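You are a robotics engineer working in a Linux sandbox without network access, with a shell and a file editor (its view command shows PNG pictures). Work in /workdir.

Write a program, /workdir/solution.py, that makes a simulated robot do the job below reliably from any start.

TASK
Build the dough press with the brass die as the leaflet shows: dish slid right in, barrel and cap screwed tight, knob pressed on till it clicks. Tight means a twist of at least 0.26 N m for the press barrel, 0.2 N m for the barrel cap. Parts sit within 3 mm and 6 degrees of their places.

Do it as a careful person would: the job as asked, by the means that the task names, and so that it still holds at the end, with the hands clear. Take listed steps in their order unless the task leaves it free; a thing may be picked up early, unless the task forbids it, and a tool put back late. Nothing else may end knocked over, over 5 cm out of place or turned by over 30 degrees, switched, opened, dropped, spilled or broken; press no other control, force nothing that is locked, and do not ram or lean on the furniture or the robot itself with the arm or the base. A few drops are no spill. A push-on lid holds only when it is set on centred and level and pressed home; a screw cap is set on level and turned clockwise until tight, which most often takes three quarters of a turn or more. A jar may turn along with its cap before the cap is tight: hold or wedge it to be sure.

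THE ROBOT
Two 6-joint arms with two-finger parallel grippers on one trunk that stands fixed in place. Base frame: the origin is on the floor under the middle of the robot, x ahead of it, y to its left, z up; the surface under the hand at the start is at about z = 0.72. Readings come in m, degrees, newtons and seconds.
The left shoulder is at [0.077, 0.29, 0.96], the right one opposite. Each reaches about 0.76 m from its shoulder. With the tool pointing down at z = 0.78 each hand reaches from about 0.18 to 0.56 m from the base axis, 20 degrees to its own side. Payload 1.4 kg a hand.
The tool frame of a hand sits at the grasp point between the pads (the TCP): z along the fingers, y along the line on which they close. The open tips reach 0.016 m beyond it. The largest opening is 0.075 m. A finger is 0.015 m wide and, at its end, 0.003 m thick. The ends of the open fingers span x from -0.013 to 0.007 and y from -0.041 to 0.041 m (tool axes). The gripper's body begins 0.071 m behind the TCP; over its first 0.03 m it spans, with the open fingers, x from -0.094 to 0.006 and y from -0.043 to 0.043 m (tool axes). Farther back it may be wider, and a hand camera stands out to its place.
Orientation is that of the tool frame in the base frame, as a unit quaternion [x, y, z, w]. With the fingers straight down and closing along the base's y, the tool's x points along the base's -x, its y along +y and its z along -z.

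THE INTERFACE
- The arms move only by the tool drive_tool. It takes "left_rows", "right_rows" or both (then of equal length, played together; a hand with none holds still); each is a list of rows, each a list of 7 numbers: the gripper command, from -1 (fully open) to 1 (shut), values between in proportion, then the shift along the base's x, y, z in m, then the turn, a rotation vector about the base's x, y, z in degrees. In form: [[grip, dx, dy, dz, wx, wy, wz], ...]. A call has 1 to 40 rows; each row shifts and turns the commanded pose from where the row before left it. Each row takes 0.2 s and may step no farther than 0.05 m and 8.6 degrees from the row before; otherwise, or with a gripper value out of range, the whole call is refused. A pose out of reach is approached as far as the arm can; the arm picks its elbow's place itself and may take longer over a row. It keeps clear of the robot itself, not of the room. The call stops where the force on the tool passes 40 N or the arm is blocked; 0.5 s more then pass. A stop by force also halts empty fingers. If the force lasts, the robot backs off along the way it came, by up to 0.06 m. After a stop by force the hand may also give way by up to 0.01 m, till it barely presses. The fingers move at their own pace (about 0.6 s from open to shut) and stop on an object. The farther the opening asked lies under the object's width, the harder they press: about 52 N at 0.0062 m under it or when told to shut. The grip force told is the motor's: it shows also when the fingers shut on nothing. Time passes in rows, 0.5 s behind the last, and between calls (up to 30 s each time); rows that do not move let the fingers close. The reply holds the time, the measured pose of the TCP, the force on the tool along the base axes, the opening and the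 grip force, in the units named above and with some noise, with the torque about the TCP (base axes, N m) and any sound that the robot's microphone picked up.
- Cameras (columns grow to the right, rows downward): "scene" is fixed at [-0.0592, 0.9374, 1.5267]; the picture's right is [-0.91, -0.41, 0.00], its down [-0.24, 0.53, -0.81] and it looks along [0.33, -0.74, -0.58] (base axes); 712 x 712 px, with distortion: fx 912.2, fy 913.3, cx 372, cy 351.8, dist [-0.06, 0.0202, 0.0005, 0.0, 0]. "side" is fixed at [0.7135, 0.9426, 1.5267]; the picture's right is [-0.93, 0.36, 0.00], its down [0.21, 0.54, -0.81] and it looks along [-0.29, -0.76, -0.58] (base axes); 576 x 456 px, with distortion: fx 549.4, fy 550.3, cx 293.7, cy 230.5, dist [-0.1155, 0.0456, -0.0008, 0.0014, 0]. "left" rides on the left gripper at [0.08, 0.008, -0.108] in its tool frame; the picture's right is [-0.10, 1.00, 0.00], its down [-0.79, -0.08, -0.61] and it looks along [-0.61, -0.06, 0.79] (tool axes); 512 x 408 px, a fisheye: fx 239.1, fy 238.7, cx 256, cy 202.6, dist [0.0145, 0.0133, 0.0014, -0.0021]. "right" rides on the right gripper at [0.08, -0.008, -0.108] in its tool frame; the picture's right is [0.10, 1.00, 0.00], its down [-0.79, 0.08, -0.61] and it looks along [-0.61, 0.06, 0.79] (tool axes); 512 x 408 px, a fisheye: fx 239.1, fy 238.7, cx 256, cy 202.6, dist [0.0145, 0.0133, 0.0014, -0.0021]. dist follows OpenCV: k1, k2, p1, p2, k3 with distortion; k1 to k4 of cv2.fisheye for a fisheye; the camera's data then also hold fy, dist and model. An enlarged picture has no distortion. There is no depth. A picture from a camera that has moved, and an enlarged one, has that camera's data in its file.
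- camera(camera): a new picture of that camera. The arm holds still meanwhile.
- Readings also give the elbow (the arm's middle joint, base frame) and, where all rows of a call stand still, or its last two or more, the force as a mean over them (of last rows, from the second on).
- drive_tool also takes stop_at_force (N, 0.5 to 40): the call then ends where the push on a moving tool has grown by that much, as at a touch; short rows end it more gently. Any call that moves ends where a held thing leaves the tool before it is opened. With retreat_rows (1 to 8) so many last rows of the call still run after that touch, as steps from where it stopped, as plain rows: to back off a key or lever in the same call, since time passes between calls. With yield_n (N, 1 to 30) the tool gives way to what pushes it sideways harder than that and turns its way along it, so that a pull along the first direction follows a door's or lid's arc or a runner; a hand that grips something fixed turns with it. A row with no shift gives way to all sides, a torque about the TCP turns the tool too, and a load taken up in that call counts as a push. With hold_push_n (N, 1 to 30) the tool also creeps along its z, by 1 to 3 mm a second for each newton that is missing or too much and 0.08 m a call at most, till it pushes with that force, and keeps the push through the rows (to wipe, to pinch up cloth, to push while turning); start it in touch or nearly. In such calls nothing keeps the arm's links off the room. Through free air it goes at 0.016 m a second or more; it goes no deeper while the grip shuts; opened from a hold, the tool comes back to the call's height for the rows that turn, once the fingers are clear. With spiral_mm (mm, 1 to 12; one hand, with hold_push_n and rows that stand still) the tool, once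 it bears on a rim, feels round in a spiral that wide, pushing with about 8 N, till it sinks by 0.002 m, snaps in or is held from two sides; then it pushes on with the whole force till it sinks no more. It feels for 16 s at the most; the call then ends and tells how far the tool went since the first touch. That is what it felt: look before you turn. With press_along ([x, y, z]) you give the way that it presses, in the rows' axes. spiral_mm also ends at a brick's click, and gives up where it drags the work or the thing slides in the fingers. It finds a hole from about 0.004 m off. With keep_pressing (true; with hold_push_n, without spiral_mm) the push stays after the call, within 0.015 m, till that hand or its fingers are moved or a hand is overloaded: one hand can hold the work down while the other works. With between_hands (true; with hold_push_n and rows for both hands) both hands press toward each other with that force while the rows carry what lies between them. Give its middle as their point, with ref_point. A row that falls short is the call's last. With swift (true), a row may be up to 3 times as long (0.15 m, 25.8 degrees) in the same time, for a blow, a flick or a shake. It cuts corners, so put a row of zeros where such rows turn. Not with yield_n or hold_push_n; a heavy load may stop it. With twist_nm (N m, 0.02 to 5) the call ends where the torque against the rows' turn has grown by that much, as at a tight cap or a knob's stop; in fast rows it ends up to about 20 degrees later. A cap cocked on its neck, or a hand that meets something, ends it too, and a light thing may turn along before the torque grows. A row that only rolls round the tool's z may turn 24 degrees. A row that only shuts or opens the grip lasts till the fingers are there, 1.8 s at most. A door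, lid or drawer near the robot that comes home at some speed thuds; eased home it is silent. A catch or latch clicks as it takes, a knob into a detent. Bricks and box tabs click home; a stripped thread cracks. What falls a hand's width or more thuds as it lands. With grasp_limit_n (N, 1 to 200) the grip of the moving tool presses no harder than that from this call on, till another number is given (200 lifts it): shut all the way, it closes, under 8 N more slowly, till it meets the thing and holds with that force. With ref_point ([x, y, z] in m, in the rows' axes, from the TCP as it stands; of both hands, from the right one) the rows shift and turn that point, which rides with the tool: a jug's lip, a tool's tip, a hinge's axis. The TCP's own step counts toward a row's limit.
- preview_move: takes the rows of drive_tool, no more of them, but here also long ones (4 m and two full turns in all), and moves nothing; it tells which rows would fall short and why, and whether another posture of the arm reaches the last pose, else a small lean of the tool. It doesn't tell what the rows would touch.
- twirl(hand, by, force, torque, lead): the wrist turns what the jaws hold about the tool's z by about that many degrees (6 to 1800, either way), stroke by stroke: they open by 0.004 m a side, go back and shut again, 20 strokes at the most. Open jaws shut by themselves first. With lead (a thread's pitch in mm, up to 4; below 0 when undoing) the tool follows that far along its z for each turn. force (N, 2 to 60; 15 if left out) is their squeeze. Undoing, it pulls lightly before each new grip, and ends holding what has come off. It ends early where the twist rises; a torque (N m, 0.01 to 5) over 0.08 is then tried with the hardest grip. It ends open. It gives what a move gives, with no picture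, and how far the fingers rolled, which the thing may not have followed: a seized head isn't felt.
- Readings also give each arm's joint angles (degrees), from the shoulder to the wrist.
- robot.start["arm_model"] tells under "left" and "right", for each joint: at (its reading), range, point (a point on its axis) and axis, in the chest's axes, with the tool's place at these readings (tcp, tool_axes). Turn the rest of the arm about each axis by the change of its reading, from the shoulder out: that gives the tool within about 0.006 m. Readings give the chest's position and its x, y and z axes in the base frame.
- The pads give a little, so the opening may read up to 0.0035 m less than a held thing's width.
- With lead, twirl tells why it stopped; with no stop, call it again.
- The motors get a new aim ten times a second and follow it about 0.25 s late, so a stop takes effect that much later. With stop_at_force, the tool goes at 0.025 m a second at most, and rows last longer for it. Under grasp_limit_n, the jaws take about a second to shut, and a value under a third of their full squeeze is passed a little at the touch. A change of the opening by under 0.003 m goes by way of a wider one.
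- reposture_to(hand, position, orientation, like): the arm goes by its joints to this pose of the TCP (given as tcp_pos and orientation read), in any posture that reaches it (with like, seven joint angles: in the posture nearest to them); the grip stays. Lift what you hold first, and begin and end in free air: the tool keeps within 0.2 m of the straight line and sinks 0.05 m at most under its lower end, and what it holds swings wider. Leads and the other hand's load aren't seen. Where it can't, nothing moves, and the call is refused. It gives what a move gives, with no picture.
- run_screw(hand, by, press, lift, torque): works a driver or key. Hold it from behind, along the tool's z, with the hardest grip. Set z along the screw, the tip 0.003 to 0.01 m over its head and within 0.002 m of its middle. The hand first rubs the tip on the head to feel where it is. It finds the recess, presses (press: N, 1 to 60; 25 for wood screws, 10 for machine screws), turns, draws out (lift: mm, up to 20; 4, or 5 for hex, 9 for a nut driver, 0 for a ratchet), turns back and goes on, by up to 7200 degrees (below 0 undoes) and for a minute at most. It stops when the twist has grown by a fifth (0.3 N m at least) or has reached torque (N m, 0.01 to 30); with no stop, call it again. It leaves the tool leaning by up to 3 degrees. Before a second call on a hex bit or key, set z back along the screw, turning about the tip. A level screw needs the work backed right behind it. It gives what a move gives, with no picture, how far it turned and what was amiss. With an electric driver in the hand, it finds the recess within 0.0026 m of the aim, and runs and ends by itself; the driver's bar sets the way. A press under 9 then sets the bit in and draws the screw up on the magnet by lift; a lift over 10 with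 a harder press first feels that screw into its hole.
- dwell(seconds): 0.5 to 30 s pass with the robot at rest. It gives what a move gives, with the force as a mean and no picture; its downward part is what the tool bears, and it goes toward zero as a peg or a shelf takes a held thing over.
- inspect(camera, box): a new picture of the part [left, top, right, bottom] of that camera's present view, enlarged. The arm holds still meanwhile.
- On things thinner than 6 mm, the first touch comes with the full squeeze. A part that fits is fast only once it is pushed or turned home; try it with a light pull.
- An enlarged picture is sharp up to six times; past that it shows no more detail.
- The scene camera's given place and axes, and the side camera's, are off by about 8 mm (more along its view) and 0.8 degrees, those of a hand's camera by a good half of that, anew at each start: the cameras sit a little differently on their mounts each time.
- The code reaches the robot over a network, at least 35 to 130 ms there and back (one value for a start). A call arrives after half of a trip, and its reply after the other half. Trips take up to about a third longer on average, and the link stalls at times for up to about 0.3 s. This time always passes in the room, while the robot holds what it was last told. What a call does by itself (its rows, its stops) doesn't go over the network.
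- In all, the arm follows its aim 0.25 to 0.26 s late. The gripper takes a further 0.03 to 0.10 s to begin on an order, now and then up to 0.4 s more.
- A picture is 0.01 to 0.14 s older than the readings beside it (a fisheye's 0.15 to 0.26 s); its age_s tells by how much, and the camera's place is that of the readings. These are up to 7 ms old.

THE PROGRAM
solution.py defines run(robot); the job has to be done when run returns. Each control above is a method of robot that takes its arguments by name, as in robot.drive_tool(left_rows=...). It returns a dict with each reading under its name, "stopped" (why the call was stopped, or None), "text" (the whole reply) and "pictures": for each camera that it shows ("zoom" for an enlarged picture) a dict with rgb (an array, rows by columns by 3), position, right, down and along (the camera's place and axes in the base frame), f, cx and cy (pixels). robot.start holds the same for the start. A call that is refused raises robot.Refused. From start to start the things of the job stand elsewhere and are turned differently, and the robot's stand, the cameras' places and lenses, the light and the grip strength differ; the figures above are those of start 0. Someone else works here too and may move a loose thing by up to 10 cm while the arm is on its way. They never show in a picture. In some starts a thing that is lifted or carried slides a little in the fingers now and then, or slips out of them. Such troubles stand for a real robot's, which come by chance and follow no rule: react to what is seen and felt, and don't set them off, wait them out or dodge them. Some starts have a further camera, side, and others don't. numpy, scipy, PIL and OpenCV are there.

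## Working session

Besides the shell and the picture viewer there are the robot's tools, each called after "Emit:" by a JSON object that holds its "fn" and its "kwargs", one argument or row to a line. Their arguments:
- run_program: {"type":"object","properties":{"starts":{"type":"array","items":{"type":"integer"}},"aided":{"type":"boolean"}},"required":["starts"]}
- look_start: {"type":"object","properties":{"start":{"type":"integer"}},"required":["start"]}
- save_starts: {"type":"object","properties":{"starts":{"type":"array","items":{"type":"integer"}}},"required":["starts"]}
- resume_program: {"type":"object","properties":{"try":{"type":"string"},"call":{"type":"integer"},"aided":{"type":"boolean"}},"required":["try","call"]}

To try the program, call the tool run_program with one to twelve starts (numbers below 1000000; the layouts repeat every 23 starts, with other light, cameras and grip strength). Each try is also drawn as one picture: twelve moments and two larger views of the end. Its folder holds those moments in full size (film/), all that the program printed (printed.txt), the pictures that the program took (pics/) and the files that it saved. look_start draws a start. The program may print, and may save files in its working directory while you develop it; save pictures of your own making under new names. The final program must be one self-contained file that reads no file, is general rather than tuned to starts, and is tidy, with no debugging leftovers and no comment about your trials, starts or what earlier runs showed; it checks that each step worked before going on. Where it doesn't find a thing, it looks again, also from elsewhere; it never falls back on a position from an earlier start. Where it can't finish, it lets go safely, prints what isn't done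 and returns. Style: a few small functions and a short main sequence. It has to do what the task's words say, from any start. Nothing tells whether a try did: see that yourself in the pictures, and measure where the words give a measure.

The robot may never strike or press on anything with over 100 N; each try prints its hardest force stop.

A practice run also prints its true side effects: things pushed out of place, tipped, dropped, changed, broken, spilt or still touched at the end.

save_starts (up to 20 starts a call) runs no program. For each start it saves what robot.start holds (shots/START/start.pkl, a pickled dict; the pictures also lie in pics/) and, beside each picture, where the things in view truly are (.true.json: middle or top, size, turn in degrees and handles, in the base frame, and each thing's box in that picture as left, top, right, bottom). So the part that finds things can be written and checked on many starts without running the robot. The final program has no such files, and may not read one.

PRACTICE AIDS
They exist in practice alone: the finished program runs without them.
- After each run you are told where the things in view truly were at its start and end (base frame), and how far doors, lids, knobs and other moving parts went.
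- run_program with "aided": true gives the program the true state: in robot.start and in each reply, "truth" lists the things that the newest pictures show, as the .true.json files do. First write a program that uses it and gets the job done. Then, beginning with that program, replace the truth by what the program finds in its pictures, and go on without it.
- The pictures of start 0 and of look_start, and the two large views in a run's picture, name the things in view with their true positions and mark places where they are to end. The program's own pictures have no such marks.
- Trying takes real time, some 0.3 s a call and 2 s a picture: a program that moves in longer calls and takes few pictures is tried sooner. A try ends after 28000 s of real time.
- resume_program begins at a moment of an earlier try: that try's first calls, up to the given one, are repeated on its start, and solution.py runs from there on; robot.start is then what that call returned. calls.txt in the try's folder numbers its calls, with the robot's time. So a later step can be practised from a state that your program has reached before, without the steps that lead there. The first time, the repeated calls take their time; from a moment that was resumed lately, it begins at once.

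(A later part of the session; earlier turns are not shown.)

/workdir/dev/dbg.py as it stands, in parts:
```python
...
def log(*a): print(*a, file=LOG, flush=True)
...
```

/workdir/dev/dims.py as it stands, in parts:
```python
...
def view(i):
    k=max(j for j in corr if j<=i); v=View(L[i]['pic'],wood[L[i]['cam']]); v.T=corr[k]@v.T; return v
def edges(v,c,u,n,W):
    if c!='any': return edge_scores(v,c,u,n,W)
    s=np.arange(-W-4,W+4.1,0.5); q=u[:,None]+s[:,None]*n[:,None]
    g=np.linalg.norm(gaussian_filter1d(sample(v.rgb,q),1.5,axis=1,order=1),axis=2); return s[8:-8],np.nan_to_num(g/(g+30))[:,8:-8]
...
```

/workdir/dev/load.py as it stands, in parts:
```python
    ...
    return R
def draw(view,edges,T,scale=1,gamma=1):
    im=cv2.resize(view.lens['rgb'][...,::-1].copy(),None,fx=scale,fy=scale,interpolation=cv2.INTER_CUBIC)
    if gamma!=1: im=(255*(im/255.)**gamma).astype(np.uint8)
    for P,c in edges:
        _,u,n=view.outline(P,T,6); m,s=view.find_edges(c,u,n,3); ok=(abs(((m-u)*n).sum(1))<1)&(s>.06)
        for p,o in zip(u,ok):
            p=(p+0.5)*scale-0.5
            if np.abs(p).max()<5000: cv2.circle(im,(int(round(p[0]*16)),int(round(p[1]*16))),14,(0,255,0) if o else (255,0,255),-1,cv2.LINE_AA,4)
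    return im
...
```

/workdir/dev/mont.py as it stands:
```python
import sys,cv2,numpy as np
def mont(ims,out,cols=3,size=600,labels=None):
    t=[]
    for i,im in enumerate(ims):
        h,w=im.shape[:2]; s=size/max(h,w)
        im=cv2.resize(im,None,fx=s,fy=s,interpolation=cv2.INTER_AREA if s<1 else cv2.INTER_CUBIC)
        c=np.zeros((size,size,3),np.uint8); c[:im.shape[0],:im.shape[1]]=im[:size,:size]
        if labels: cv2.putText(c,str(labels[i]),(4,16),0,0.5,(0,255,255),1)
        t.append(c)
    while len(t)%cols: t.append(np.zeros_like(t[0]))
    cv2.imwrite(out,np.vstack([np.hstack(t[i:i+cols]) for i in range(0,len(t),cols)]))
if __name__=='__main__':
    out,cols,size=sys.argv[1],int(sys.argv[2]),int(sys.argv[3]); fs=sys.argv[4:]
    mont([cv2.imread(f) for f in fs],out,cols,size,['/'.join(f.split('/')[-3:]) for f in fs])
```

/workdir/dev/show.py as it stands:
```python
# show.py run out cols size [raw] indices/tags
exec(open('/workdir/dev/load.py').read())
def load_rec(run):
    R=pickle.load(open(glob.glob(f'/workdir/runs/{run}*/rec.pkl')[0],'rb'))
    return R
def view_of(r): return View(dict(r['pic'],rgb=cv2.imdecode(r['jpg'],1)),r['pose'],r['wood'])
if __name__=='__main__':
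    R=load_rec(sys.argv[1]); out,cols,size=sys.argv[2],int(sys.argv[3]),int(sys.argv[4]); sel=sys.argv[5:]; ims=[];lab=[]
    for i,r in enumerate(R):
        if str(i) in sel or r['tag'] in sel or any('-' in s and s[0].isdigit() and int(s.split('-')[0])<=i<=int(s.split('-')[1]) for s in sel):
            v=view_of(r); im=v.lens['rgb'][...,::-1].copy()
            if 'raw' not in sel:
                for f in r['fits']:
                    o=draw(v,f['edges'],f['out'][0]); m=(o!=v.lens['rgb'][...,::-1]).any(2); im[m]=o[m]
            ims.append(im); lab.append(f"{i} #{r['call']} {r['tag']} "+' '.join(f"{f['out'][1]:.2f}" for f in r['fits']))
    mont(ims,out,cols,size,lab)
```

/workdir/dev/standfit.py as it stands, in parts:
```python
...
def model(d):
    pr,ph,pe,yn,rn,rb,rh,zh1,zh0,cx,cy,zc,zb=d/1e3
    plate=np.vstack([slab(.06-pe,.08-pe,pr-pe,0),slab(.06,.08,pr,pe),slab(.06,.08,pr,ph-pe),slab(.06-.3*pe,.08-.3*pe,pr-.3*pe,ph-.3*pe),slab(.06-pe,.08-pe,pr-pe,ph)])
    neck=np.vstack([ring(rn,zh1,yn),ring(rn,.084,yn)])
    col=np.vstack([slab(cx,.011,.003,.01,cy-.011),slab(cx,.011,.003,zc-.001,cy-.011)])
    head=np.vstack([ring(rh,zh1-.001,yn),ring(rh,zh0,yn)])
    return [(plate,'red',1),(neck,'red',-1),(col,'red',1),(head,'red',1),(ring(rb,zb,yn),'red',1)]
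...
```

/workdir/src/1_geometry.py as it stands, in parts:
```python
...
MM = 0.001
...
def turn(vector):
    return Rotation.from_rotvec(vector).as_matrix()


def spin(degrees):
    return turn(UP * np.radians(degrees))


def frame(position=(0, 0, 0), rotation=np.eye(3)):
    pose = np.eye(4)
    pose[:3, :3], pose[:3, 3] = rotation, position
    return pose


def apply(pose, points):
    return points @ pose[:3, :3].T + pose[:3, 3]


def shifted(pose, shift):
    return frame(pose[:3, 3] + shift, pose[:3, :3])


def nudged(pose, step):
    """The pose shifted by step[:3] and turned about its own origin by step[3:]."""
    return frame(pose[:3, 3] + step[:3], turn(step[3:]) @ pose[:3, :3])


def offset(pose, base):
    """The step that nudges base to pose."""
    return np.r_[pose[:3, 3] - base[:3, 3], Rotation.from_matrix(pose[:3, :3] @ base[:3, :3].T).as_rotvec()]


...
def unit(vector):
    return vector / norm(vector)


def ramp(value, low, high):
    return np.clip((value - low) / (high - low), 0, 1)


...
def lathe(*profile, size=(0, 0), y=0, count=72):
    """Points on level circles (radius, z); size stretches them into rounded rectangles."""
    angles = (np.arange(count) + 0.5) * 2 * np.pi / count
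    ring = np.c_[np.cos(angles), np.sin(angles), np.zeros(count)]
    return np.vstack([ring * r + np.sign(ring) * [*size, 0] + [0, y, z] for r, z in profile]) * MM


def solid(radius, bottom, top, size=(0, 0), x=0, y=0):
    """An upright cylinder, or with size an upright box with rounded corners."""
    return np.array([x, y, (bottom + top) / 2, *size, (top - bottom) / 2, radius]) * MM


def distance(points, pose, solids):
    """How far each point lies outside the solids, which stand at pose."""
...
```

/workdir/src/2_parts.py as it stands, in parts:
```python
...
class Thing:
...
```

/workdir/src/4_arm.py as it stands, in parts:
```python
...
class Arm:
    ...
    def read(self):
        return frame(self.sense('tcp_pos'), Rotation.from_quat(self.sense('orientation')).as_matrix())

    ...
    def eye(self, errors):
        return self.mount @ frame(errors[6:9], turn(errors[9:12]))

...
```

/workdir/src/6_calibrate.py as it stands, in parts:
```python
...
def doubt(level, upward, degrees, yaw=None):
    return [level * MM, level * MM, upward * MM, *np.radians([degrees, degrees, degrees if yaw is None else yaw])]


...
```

```bash
cd /workdir && python3 dev/show.py 012 v/a.png 4 480 1-11 21-23 26 28 raw && python3 - <<'E'
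import pickle
D=pickle.load(open('runs/006_start0/log.pkl','rb'))
print([(i,l['cam'],l['tag']) for i,l in enumerate(D['log'])])
E
```

```text
[(0, 'left', 'full'), (1, 'left', 'press stand'), (2, 'left', 'press barrel'), (3, 'left', 'barrel cap'), (4, 'left', 'full'), (5, 'left', 'press stand'), (6, 'left', 'press barrel'), (7, 'left', 'full'), (8, 'left', 'press stand'), (9, 'left', 'press barrel'), (10, 'left', 'barrel cap'), (11, 'left', 'palm knob'), (12, 'left', 'full'), (13, 'left', 'press stand'), (14, 'left', 'press barrel'), (15, 'left', 'full'), (16, 'left', 'press stand'), (17, 'left', 'full'), (18, 'left', 'press stand'), (19, 'left', 'barrel cap'), (20, 'left', 'full'), (21, 'left', 'press barrel'), (22, 'left', 'stick die'), (23, 'left', 'press gasket'), (24, 'left', 'palm knob'), (25, 'left', 'noodle die'), (26, 'left', 'full'), (27, 'left', 'press barrel'), (28, 'left', 'stick die'), (29, 'left', 'press gasket'), (30, 'left', 'palm knob'), (31, 'left', 'noodle die'), (32, 'right', 'full'), (33, 'right', 'press stand'), (34, 'right', 'full'), (35, 'right', 'press stand'), (36, 'right', 'press barrel'), (37, 'right', 'full'), (38, 'right', 'catch dish'), (39, 'right', 'barrel cap'), (40, 'right', 'press plunger'), (41, 'right', 'full'), (42, 'right', 'catch dish'), (43, 'right', 'barrel cap'), (44, 'right', 'press plunger'), (45, 'right', 'full'), (46, 'right', 'press plunger'), (47, 'right', 'full'), (48, 'right', 'leaflet'), (49, 'scene', 'full'), (50, 'scene', 'press stand'), (51, 'scene', 'press barrel'), (52, 'scene', 'press plunger'), (53, 'scene', 'barrel cap'), (54, 'scene', 'catch dish'), (55, 'scene', 'palm knob'), (56, 'scene', 'press gasket'), (57, 'side', 'full'), (58, 'side', 'press stand'), (59, 'side', 'press barrel'), (60, 'side', 'press plunger'),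 (61, 'side', 'barrel cap'), (62, 'side', 'catch dish'), (63, 'side', 'palm knob'), (64, 'side', 'press gasket')]
```

View /workdir/v/a.png

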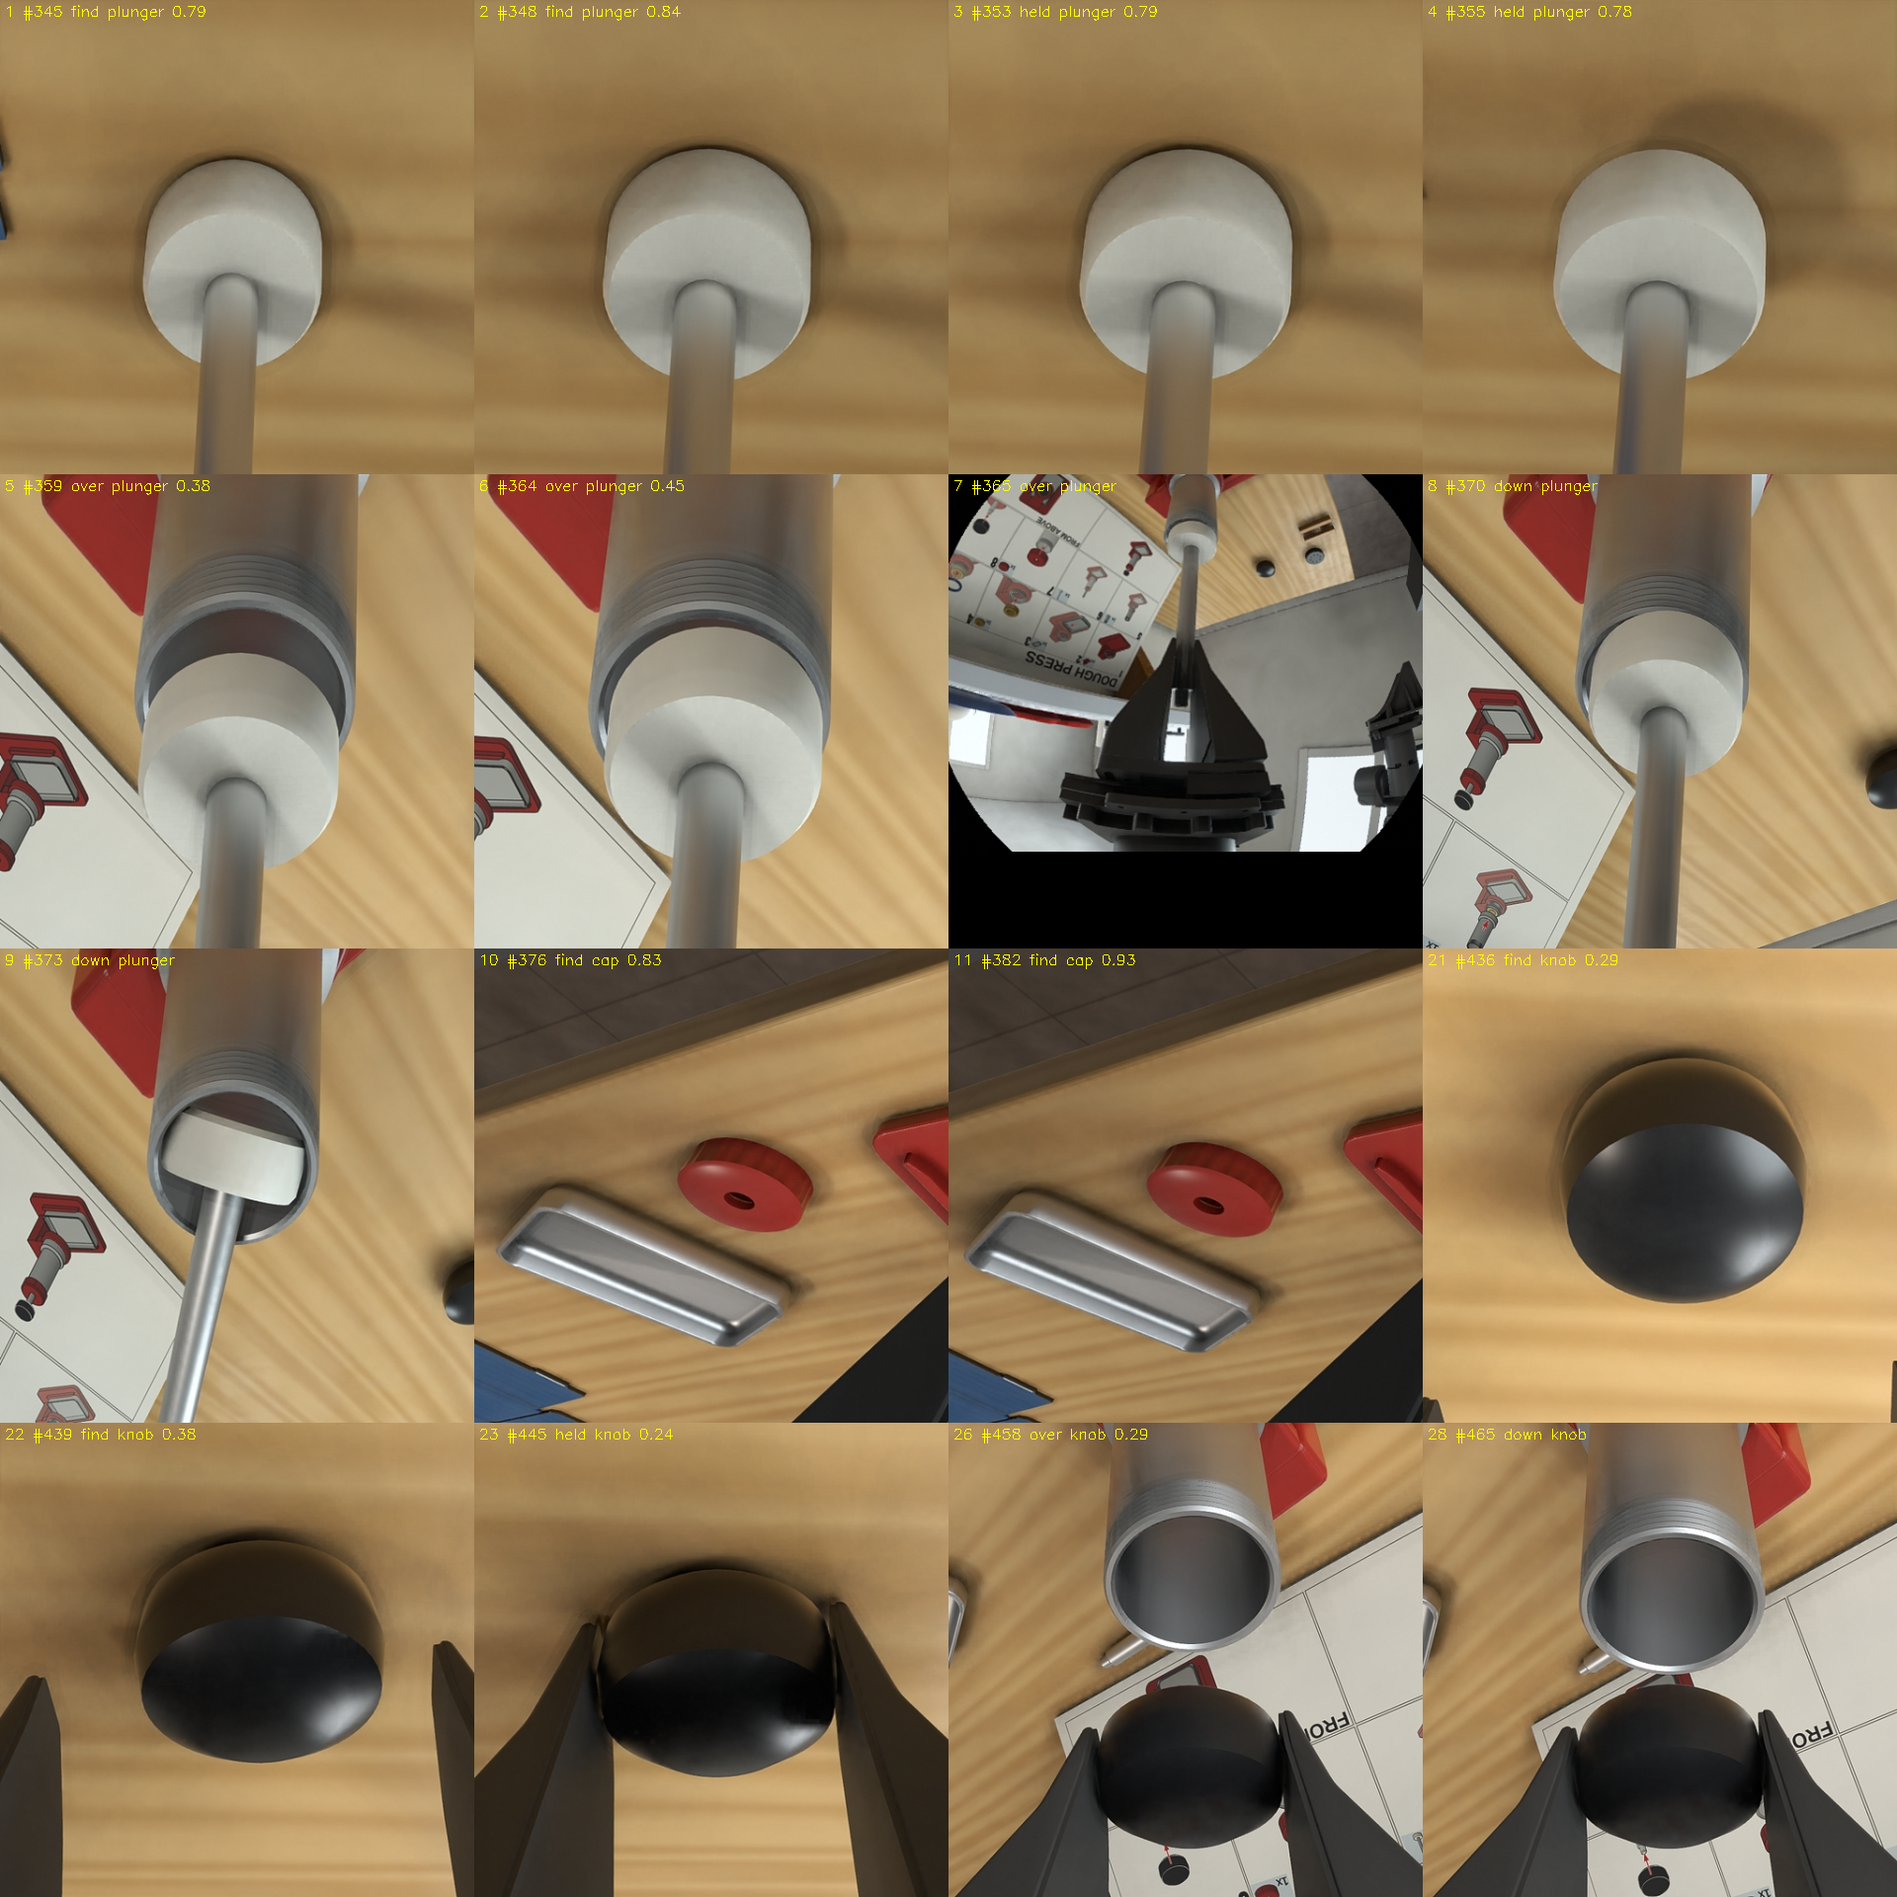

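```bash
cd /workdir && python3 dev/show.py 009 v/a.png 4 480 14 16 18 22 23 27 28 31 32 34 36 39 raw
```

```text
(no output)
```

View /workdir/v/a.png

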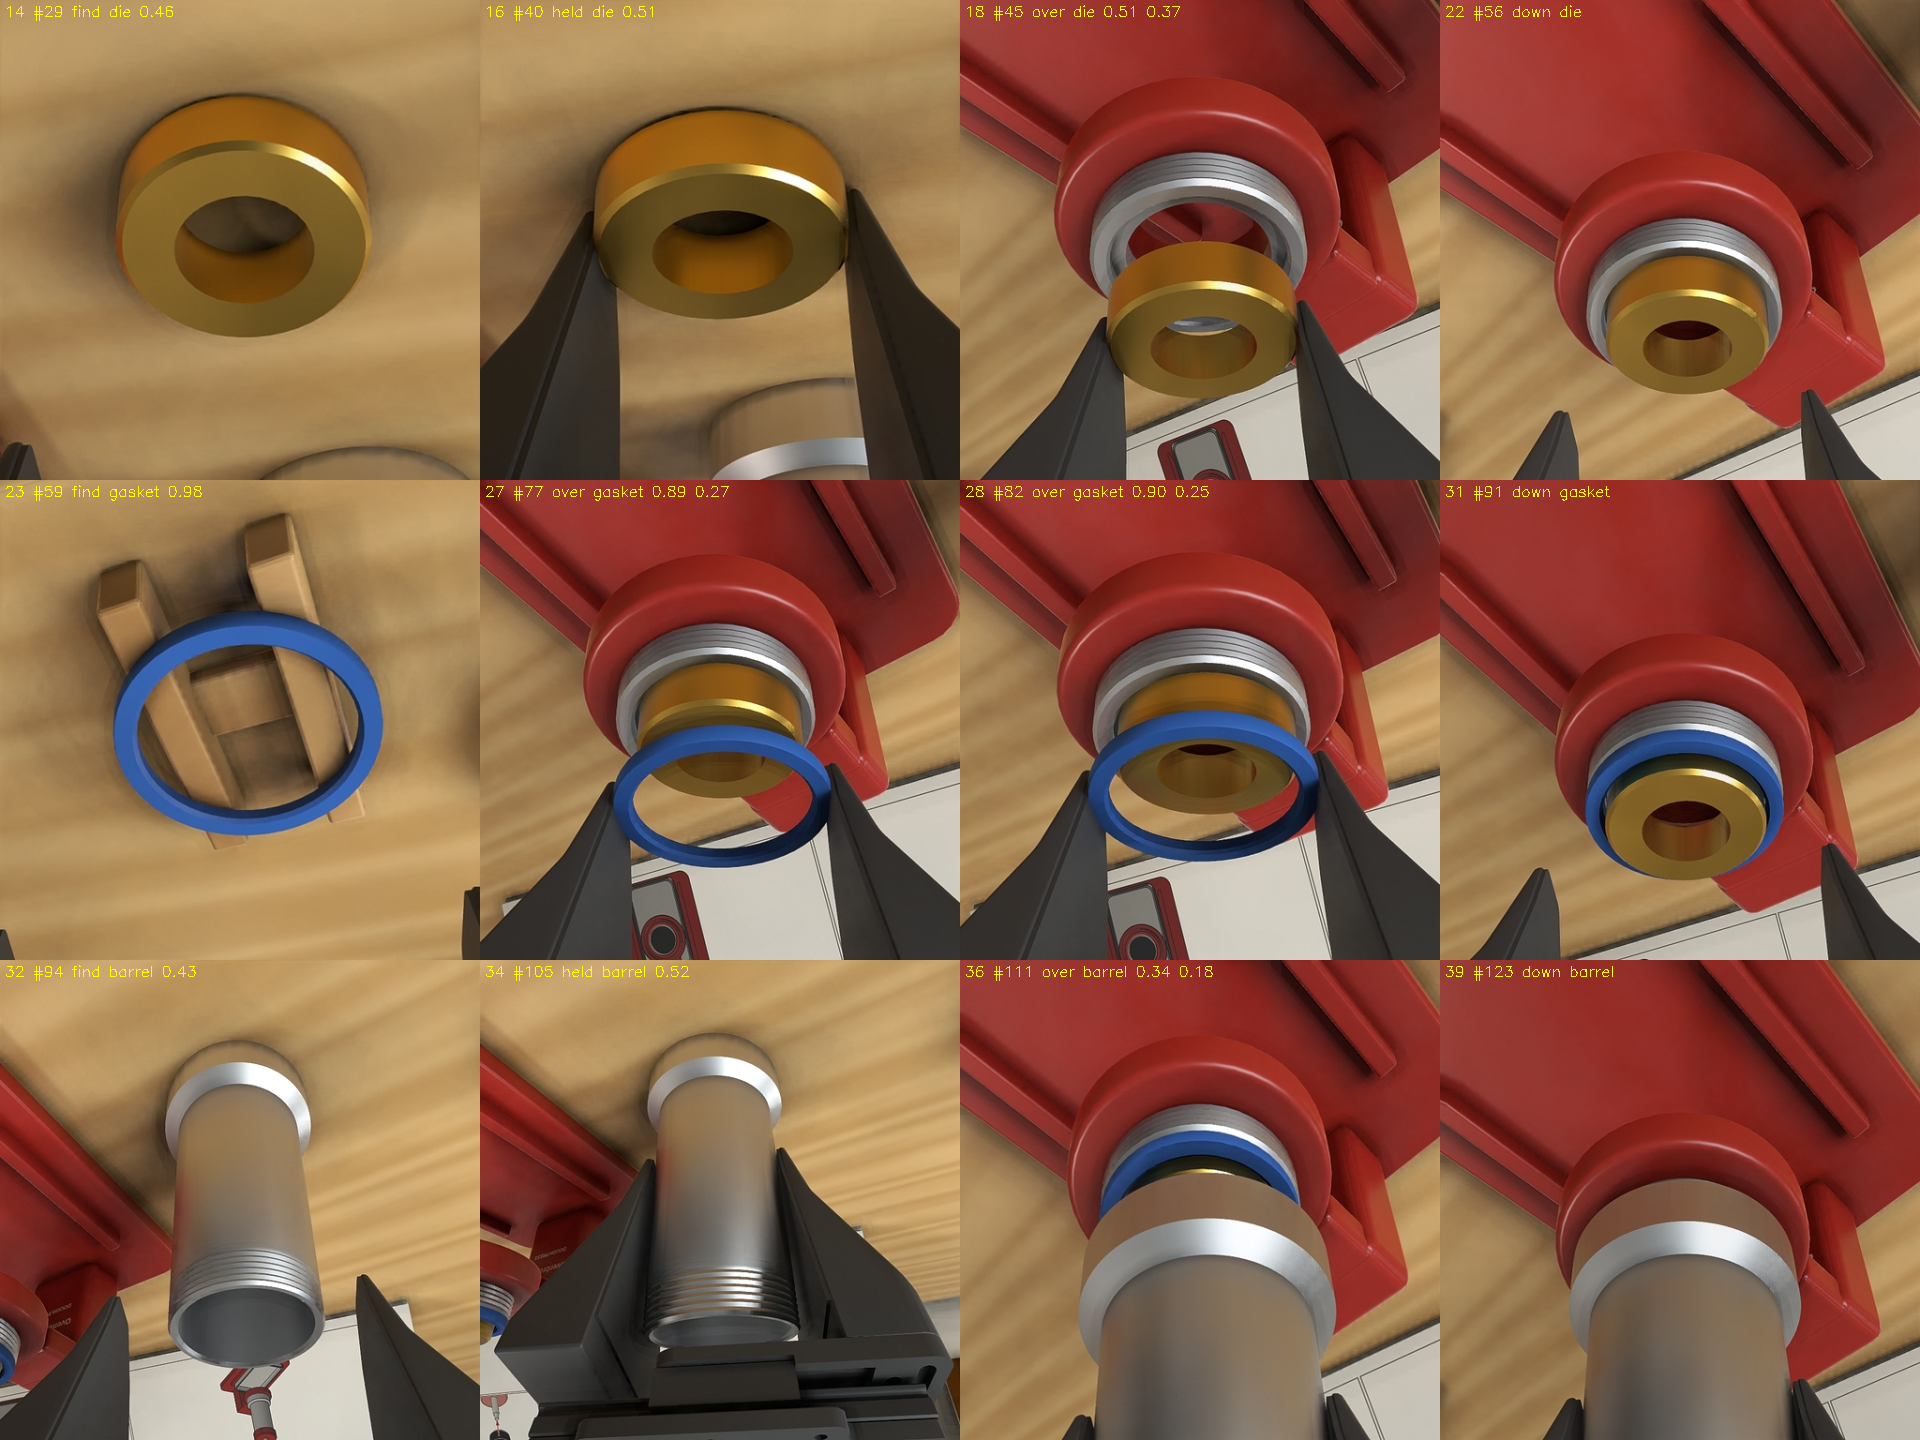

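```bash
cd /workdir && cp -r src src_old && cat > src/3_vision.py <<'E'
# ---------------------------------------------------------------- seeing

def wood_colour(rgb):
    pixels = rgb.reshape(-1, 3).astype(np.float32)
    warm, yellow = -np.diff(np.log(pixels + 4)).T
    return np.median(pixels[(warm > 0.05) & (warm < 0.45) & (yellow > 0.28) & (yellow < 0.9) & (pixels[:, 0] > 70)], 0)


def sample(image, pixels):
    return cv2.remap(image, pixels.astype(np.float32), None, cv2.INTER_LINEAR,
                     borderMode=cv2.BORDER_CONSTANT, borderValue=(np.nan,) * 3)


def project(lens, rays):
    """Pixels of points given in the camera's frame."""
    if lens.get('model') == 'fisheye':
        radius = np.hypot(rays[..., 0], rays[..., 1]) + 1e-9
        angle = np.arctan2(radius, rays[..., 2])
        gain = angle * np.polyval([*lens['dist'][::-1], 1], angle ** 2) / radius
    else:
        gain = 1 / np.maximum(rays[..., 2], 1e-3)
    return rays[..., :2] * gain[..., None] * [lens['f'], lens.get('fy', lens['f'])] + [lens['cx'], lens['cy']]


def camera_pose(picture):
    axes = np.c_[picture['right'], picture['down'], picture['along']]
    return frame(picture['position'], Rotation.from_matrix(axes).as_matrix())


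class View:
    """A picture, its camera's pose, and maps of the parts' colours judged against the table's wood."""

    def __init__(self, picture, pose, wood):
        self.lens, self.pose = picture, pose
        self.rgb = picture['rgb'].astype(np.float32)
        self.clear = np.ones(self.rgb.shape[:2], np.float32)
        smooth = np.log(cv2.GaussianBlur(self.rgb, (0, 0), 0.7) + 4)
        red, green, blue = np.moveaxis(smooth - np.log(wood + 4), -1, 0)
        warm, yellow, light = red - green, green - blue, smooth.max(2) - np.log(wood[0])
        self.maps = {
            'red': ramp(warm, 0.2, 0.45) * ramp(yellow, 0.35, 0.1),
            'grey': ramp(yellow, -0.12, -0.35) * ramp(warm, 0.1, -0.08),
            'blue': ramp(warm + yellow, -1.0, -1.4),
            'brass': ramp(yellow - warm, 0.12, 0.4),
            'dark': ramp(light, -0.55, -1.0),
            'light': blue,
        }

    def colour(self, name):
        return 1 - self.maps[name[1:]] if name[0] == '-' else self.maps[name]

    def project(self, points):
        return project(self.lens, (points - self.pose[:3, 3]) @ self.pose[:3, :3])

    def cover(self, points):
        """Leaves out what lies behind the hull of these points."""
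        hull = cv2.convexHull(self.project(points).clip(-3000, 3000).astype(np.int32))
        cv2.fillConvexPoly(self.clear, hull, 0)

    def outline(self, points, pose, solids, spacing=4):
        """What is visible of the points' outline: spots on it, their pixels, and the outward normals."""
        pixels = self.project(apply(pose, points))
        hull = cv2.convexHull(pixels.astype(np.float32), returnPoints=False)[:, 0]
        hull = np.r_[hull, hull[0]]
        sides = np.diff(pixels[hull], axis=0)
        lengths = norm(sides, axis=1)
        run = np.r_[0, np.cumsum(lengths)]
        marks = np.arange(0, run[-1], max(spacing, run[-1] / 300))
        side = np.searchsorted(run, marks, side='right') - 1
        share = ((marks - run[side]) / lengths[side])[:, None]
        spots = points[hull[side]] * (1 - share) + points[hull[side + 1]] * share
        pixels, normals = self.project(apply(pose, spots)), sides[side, ::-1] * [1, -1] / lengths[side, None]
        seen = sample(self.clear, pixels[None])[0] > 0.5
        if solids:
            steps = np.geomspace(0.01, 0.5, 14)[:, None, None]
            rays = apply(pose, spots) * (1 - steps) + self.pose[:3, 3] * steps
            seen &= distance(rays, pose, solids).min(0) > -0.4 * MM
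        return spots[seen], pixels[seen], normals[seen]

    def find_edges(self, colour, pixels, normals, reach):
        """The best edge of the colour within reach along each normal, and how distinct it is."""
        steps = np.arange(-reach - 4, reach + 4.1, 0.5)
        across = pixels[:, None] + steps[:, None] * normals[:, None]
        slope = np.nan_to_num(norm(gaussian_filter1d(sample(self.rgb, across), 1.5, axis=1, order=1), axis=2))
        score = slope / (slope + 8) * (1 - 0.5 * (steps / reach) ** 2) * (abs(steps) <= reach)
        if colour == 'any':
            score *= 0.5 * (reach < 7)
        else:
            fall = -gaussian_filter1d(sample(self.colour(colour), across), 3, axis=1, order=1, truncate=2.6)
            score *= np.nan_to_num(7.5 * fall).clip(0, 1)
        rows, best = np.arange(len(score)), score.argmax(1).clip(4, len(steps) - 5)
        strength = score[rows, best]
        best += slope[rows[:, None], best[:, None] + np.arange(-3, 4)].argmax(1) - 3
        before, peak, after = (slope[rows, best + k] for k in (-1, 0, 1))
        fine = np.clip((before - after) / np.minimum(before - 2 * peak + after, -1e-9), -2, 2) / 4
        return pixels + (steps[best] + fine)[:, None] * normals, strength

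    def outlines(self, thing, pose, spacing=4):
        outlines = [(colour, *self.outline(points, pose, thing.solids, spacing)) for points, colour in thing.edges]
        return [outline for outline in outlines if len(outline[1])]

    def snap(self, thing, pose, reach):
        """The pose shifted across the picture to where its outlines suit the colours best."""
        span = np.linspace(-reach, reach, 41)
        shifts = np.array(list(product(span, span)))
        score = -norm(shifts, axis=1) / reach
        for colour, _, pixels, normals in self.outlines(thing, pose, 8):
            if colour != 'any':
                soft = cv2.GaussianBlur(self.colour(colour), (0, 0), 2)
                inner, outer = (sample(soft, shifts[:, None] + pixels + side * normals) for side in (-4, 4))
                score += np.nan_to_num(inner - outer).clip(0, 1).sum(1)
        depth = (apply(pose, thing.edges[0][0].mean(0)) - self.pose[:3, 3]) @ self.pose[:3, 2]
        return shifted(pose, self.pose[:3, :2] @ shifts[score.argmax()] * depth / self.lens['f'])

    def fit(self, thing, guess, doubt, reach=40):
        """Fits a thing's outlines, starting from a guess with a doubt for each shift and turn.

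        Returns the pose and the share of the visible outlines that was found there.
        """
        pose, prior = self.snap(thing, guess, reach), np.diag(np.array(doubt, float) ** -2)
        for band in (20, 14, 10, 8, 6, 4, 3, 3):
            found = [(spots, normals, *self.find_edges(colour, pixels, normals, band))
                     for colour, spots, pixels, normals in self.outlines(thing, pose)]
            if not found:
                return guess, 0
            spots, normals, marks, strength = map(np.concatenate, zip(*found))
            trust, scale = np.where(strength > 0.06, np.minimum(strength / 0.25, 1), 0), max(band / 8, 0.4)

            def misses(trial):
                return ((self.project(apply(trial, spots)) - marks) * normals).sum(1)

            for slack in (3, 1, 1, 1):
                miss = misses(pose)
                slopes = np.array([misses(nudged(pose, 1e-5 * axis)) - miss for axis in np.eye(6)]) / 1e-5
                weighted = slopes * trust / (1 + (miss / scale / slack) ** 2) / (4 * scale) ** 2
                pose = nudged(pose, -np.linalg.solve(weighted @ slopes.T + prior,
                                                     weighted @ miss + prior @ offset(pose, guess)))
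        return pose, np.sum((abs(misses(pose)) < 1) & (trust > 0)) / max(len(spots), 60)


E
python3 - <<'E'
import re
s=open('/workdir/dev/load.py').read()
a=s.index('def draw'); b=s.index('NAMES=')
s=s[:a]+'''def draw(view,thing,T,im=None):
    im=view.lens['rgb'][...,::-1].copy() if im is None else im
    for c,_,u,n in view.outlines(thing,T,6):
        m,s=view.find_edges(c,u,n,3); ok=(abs(((m-u)*n).sum(1))<1)&(s>.06)
        for p,o in zip(u,ok):
            if np.abs(p).max()<5000: cv2.circle(im,(int(round(p[0]*16)),int(round(p[1]*16))),14,(0,255,0) if o else (255,0,255),-1,cv2.LINE_AA,4)
    return im
def load_rec(run):
    return pickle.load(open(glob.glob(f'/workdir/runs/{run}*/rec.pkl')[0],'rb'))
def view_of(r): return View(dict(r['pic'],rgb=cv2.imdecode(r['jpg'],1)),r['pose'],r['wood'])
def mmdeg(v): return np.r_[v[:3]*1e3, np.degrees(v[3:])]
'''+s[b:]
open('/workdir/dev/load.py','w').write(s)
E
cat > dev/dims2.py <<'E'
# joint fit of a thing's dimensions over several views
exec(open('/workdir/dev/load.py').read())
RECS={}
def rec(run,i):
    if run not in RECS: RECS[run]=load_rec(run)
    return RECS[run][i]
def truepose(r,name):
    t=r['truth'][name]; return frame([*t['centre'][:2],t['foot_top_z'][0]],spin(t['yaw']))
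def dims(name,views,model,d0,tiltdoubt=0.5,bands=(6,5,4,3,3,2),w=0.5):
    keys=list(d0); d0=np.array([d0[k] for k in keys],float); dd=d0.copy(); M=lambda x:model(**dict(zip(keys,x)))
    V=[v for v,_ in views]; G=[g for _,g in views]; D=np.array(doubt(6,6,tiltdoubt,1))
    Ts=[v.fit(M(d0),g,D,60)[0] for v,g in views]; X=np.zeros((len(V),6))
    for W in bands:
        obs=[]; th=M(dd)
        for j,v in enumerate(V):
            T=nudged(Ts[j],X[j])
            for m,(P,c) in enumerate(th.edges):
                q,u,n=v.outline(P,T,th.solids)
                if not len(q): continue
                k=np.linalg.norm(q[:,None]-P[None],axis=2).argmin(1); mk,s=v.find_edges(c,u,n,W); ok=s>.08
                obs.append((j,m,k[ok],(q-P[k])[ok],n[ok],mk[ok]))
        def res(z):
            Mm=M(z[:len(dd)]).edges; x=z[len(dd):].reshape(-1,6); TT=[nudged(Ts[j],x[j]) for j in range(len(V))]
            return np.concatenate([((V[j].project(apply(TT[j],Mm[m][0][k]+o))-u)*n).sum(1) for j,m,k,o,n,u in obs]+[(z[:len(dd)]-d0)*w]+[offset(T,g)/D for T,g in zip(TT,G)])
        s=least_squares(res,np.r_[dd,X.ravel()],loss='cauchy',f_scale=W/5,x_scale=np.r_[np.ones(len(dd)),np.tile([1e-3]*3+[.01]*3,len(V))],max_nfev=8); dd=s.x[:len(dd)]; X=s.x[len(dd):].reshape(-1,6)
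    print(name,np.median(abs(s.fun)).round(2),dict(zip(keys,dd.round(2).tolist())))
    ims=[]
    for j,v in enumerate(V):
        T,sh=v.fit(M(dd),G[j],D,60); e=T[:3,3]-G[j][:3,3]; al=unit(T[:3,3]-v.pose[:3,3])
        print('  share %.2f depth err %.1f of %.0f'%(sh,e@al*1e3,norm(T[:3,3]-v.pose[:3,3])*1e3),mmdeg(offset(T,G[j]))[:5]); ims.append(draw(v,M(dd),T))
    return ims
def vs(name,run,*idx): return [(view_of(rec(run,i)),truepose(rec(run,i),name)) for i in idx]
E
cat > dev/t.py <<'E'
exec(open('/workdir/dev/dims2.py').read())
ims=[]
ims+=dims('die',vs('die','009',14,15,16,17,18,19),lambda rt,zc,rh,zb:Thing([solid(20,0,11)],[(lathe((20,zb),(20,zc),(rt,12)),'brass'),(lathe((rt,12)),'any'),(lathe((20,zc)),'any'),(lathe((rh,12)),'any')]),dict(rt=19,zc=11,rh=11,zb=1))[:4:2]
ims+=dims('gasket',vs('gasket','009',23,24,25,27),lambda ri,ro,z0,z1:Thing([],[(lathe((25,z0),(25,4)),'blue'),(lathe((ri,4)),'any')]),dict(ri=21.5,ro=25,z0=0,z1=4))[:2]
ims+=dims('barrel',vs('barrel','009',32,33,34,35,36,37),lambda zs,zc,rt,ri,ro,zb:Thing([solid(29,0,15),solid(23.6,0,107)],[(lathe((29,zs)),'light'),(lathe((rt,zc)),'-light'),(lathe((29,zb),(29,zs)),'any'),(lathe((rt,zc),(rt,96)),'any'),(lathe((ro,108)),'light'),(lathe((ri,108)),'-light')]),dict(zs=15,zc=20.4,rt=23.6,ri=21,ro=23,zb=0))
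ims+=dims('plunger',vs('plunger','012',1,2,3,4,5,6),lambda z0,z1,rt,rr:Thing([solid(20,0,12),solid(6,0,125)],[(lathe((20,z0),(20,z1),(rt,z1+20-rt)),'grey'),(lathe((rt,z1+20-rt)),'any'),(lathe((rr,z1+20-rt),(rr,120)),'any')]),dict(z0=1,z1=13,rt=19,rr=6))[1::4]
ims+=dims('knob',vs('knob','012',21,22,23,24,25),lambda r0,z1,r1,z2,r3,z3,r4,z4:Thing([],[(lathe((r0,0),(r1,z1),(21,z2),(r3,z3),(r4,z4),(0.1,24)),'dark'),(lathe((r3,z3)),'grey')]),dict(r0=16,z1=4,r1=20,z2=8,r3=19.5,z3=21,r4=10,z4=23.2))[:4]
mont(ims,'v/a.png',4,480)
E
time python3 dev/t.py
```

```text
die 0.11 {'rt': 18.99, 'zc': 11.0, 'rh': 10.97, 'zb': 1.0}
  share 0.90 depth err -4.6 of 190 [-6.78  3.95 -0.33  0.1  -0.14]
  share 0.82 depth err -6.0 of 154 [-6.87  4.92  0.27  0.04 -0.18]
  share 0.83 depth err -6.2 of 145 [-7.18  4.72  0.04 -0.15 -0.11]
  share 0.81 depth err -6.4 of 145 [-7.4   4.55  0.28  0.13  0.66]
  share 0.81 depth err -5.7 of 145 [-5.55  3.36  1.29 -0.25  0.21]
  share 0.82 depth err -5.3 of 145 [-5.22  3.29  1.01 -0.24  0.24]
gasket 0.11 {'ri': 21.66, 'ro': 25.0, 'z0': -0.06, 'z1': 4.0}
  share 0.91 depth err -4.4 of 183 [-6.7   5.54 -0.9   0.15  0.25]
  share 0.94 depth err -5.9 of 152 [-7.17  4.71 -0.53  0.25  0.09]
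  share 0.92 depth err -6.4 of 143 [-7.31  5.06 -0.43  0.14  0.06]
  share 0.90 depth err -5.4 of 143 [-5.26  3.39  0.65  0.23  0.04]
barrel 0.12 {'zs': 15.42, 'zc': 19.45, 'rt': 23.66, 'ri': 20.68, 'ro': 23.77, 'zb': 0.65}
  share 0.81 depth err -2.4 of 226 [-5.22  5.68 -1.91  0.02  0.06]
  share 0.75 depth err -4.0 of 191 [-5.2   6.62 -1.03  0.14  0.06]
  share 0.44 depth err 1.7 of 186 [-2.48  4.29 -5.84 -0.33 -0.38]
  share 0.34 depth err 1.7 of 189 [-2.61  4.38 -5.79 -0.39 -0.22]
  share 0.91 depth err -2.7 of 181 [-4.    3.15 -0.85 -0.1  -0.31]
  share 0.92 depth err -3.1 of 181 [-3.79  2.77  0.09 -0.1  -0.32]
plunger 0.13 {'z0': 0.56, 'z1': 12.95, 'rt': 18.72, 'rr': 6.05}
  share 0.83 depth err 2.3 of 251 [-1.5   2.24 -4.17 -0.68  0.16]
  share 0.82 depth err 1.3 of 209 [-2.04  1.43 -3.46 -0.66  0.11]
  share 0.82 depth err 0.4 of 196 [-2.27  4.07 -2.74  0.24 -0.02]
  share 0.87 depth err -0.6 of 197 [-3.5   2.98 -2.29  0.15  1.14]
  share 0.67 depth err 0.2 of 196 [-2.93  3.96  0.27  0.    0.06]
  share 0.69 depth err -0.4 of 196 [-2.07  2.75  0.98  0.04  0.38]
knob 0.14 {'r0': 21.39, 'z1': 0.33, 'r1': 21.61, 'z2': 8.39, 'r3': 19.73, 'z3': 16.92, 'r4': 12.24, 'z4': 21.93}
  share 0.64 depth err -3.7 of 190 [-6.08  6.83  0.45  0.26 -0.27]
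  share 0.74 depth err -5.0 of 155 [-6.24  6.73  1.35  0.4  -0.18]
  share 0.51 depth err -5.8 of 150 [-6.69  7.38  1.55  0.3  -0.08]
  share 0.41 depth err 2.9 of 158 [ 1.56  7.3  -2.1   0.1   0.11]
  share 0.31 depth err 2.2 of 157 [ 1.21 -1.23 -1.3   0.1  -0.09]
real	0m9.982s
user	0m16.494s
sys	0m0.120s
```

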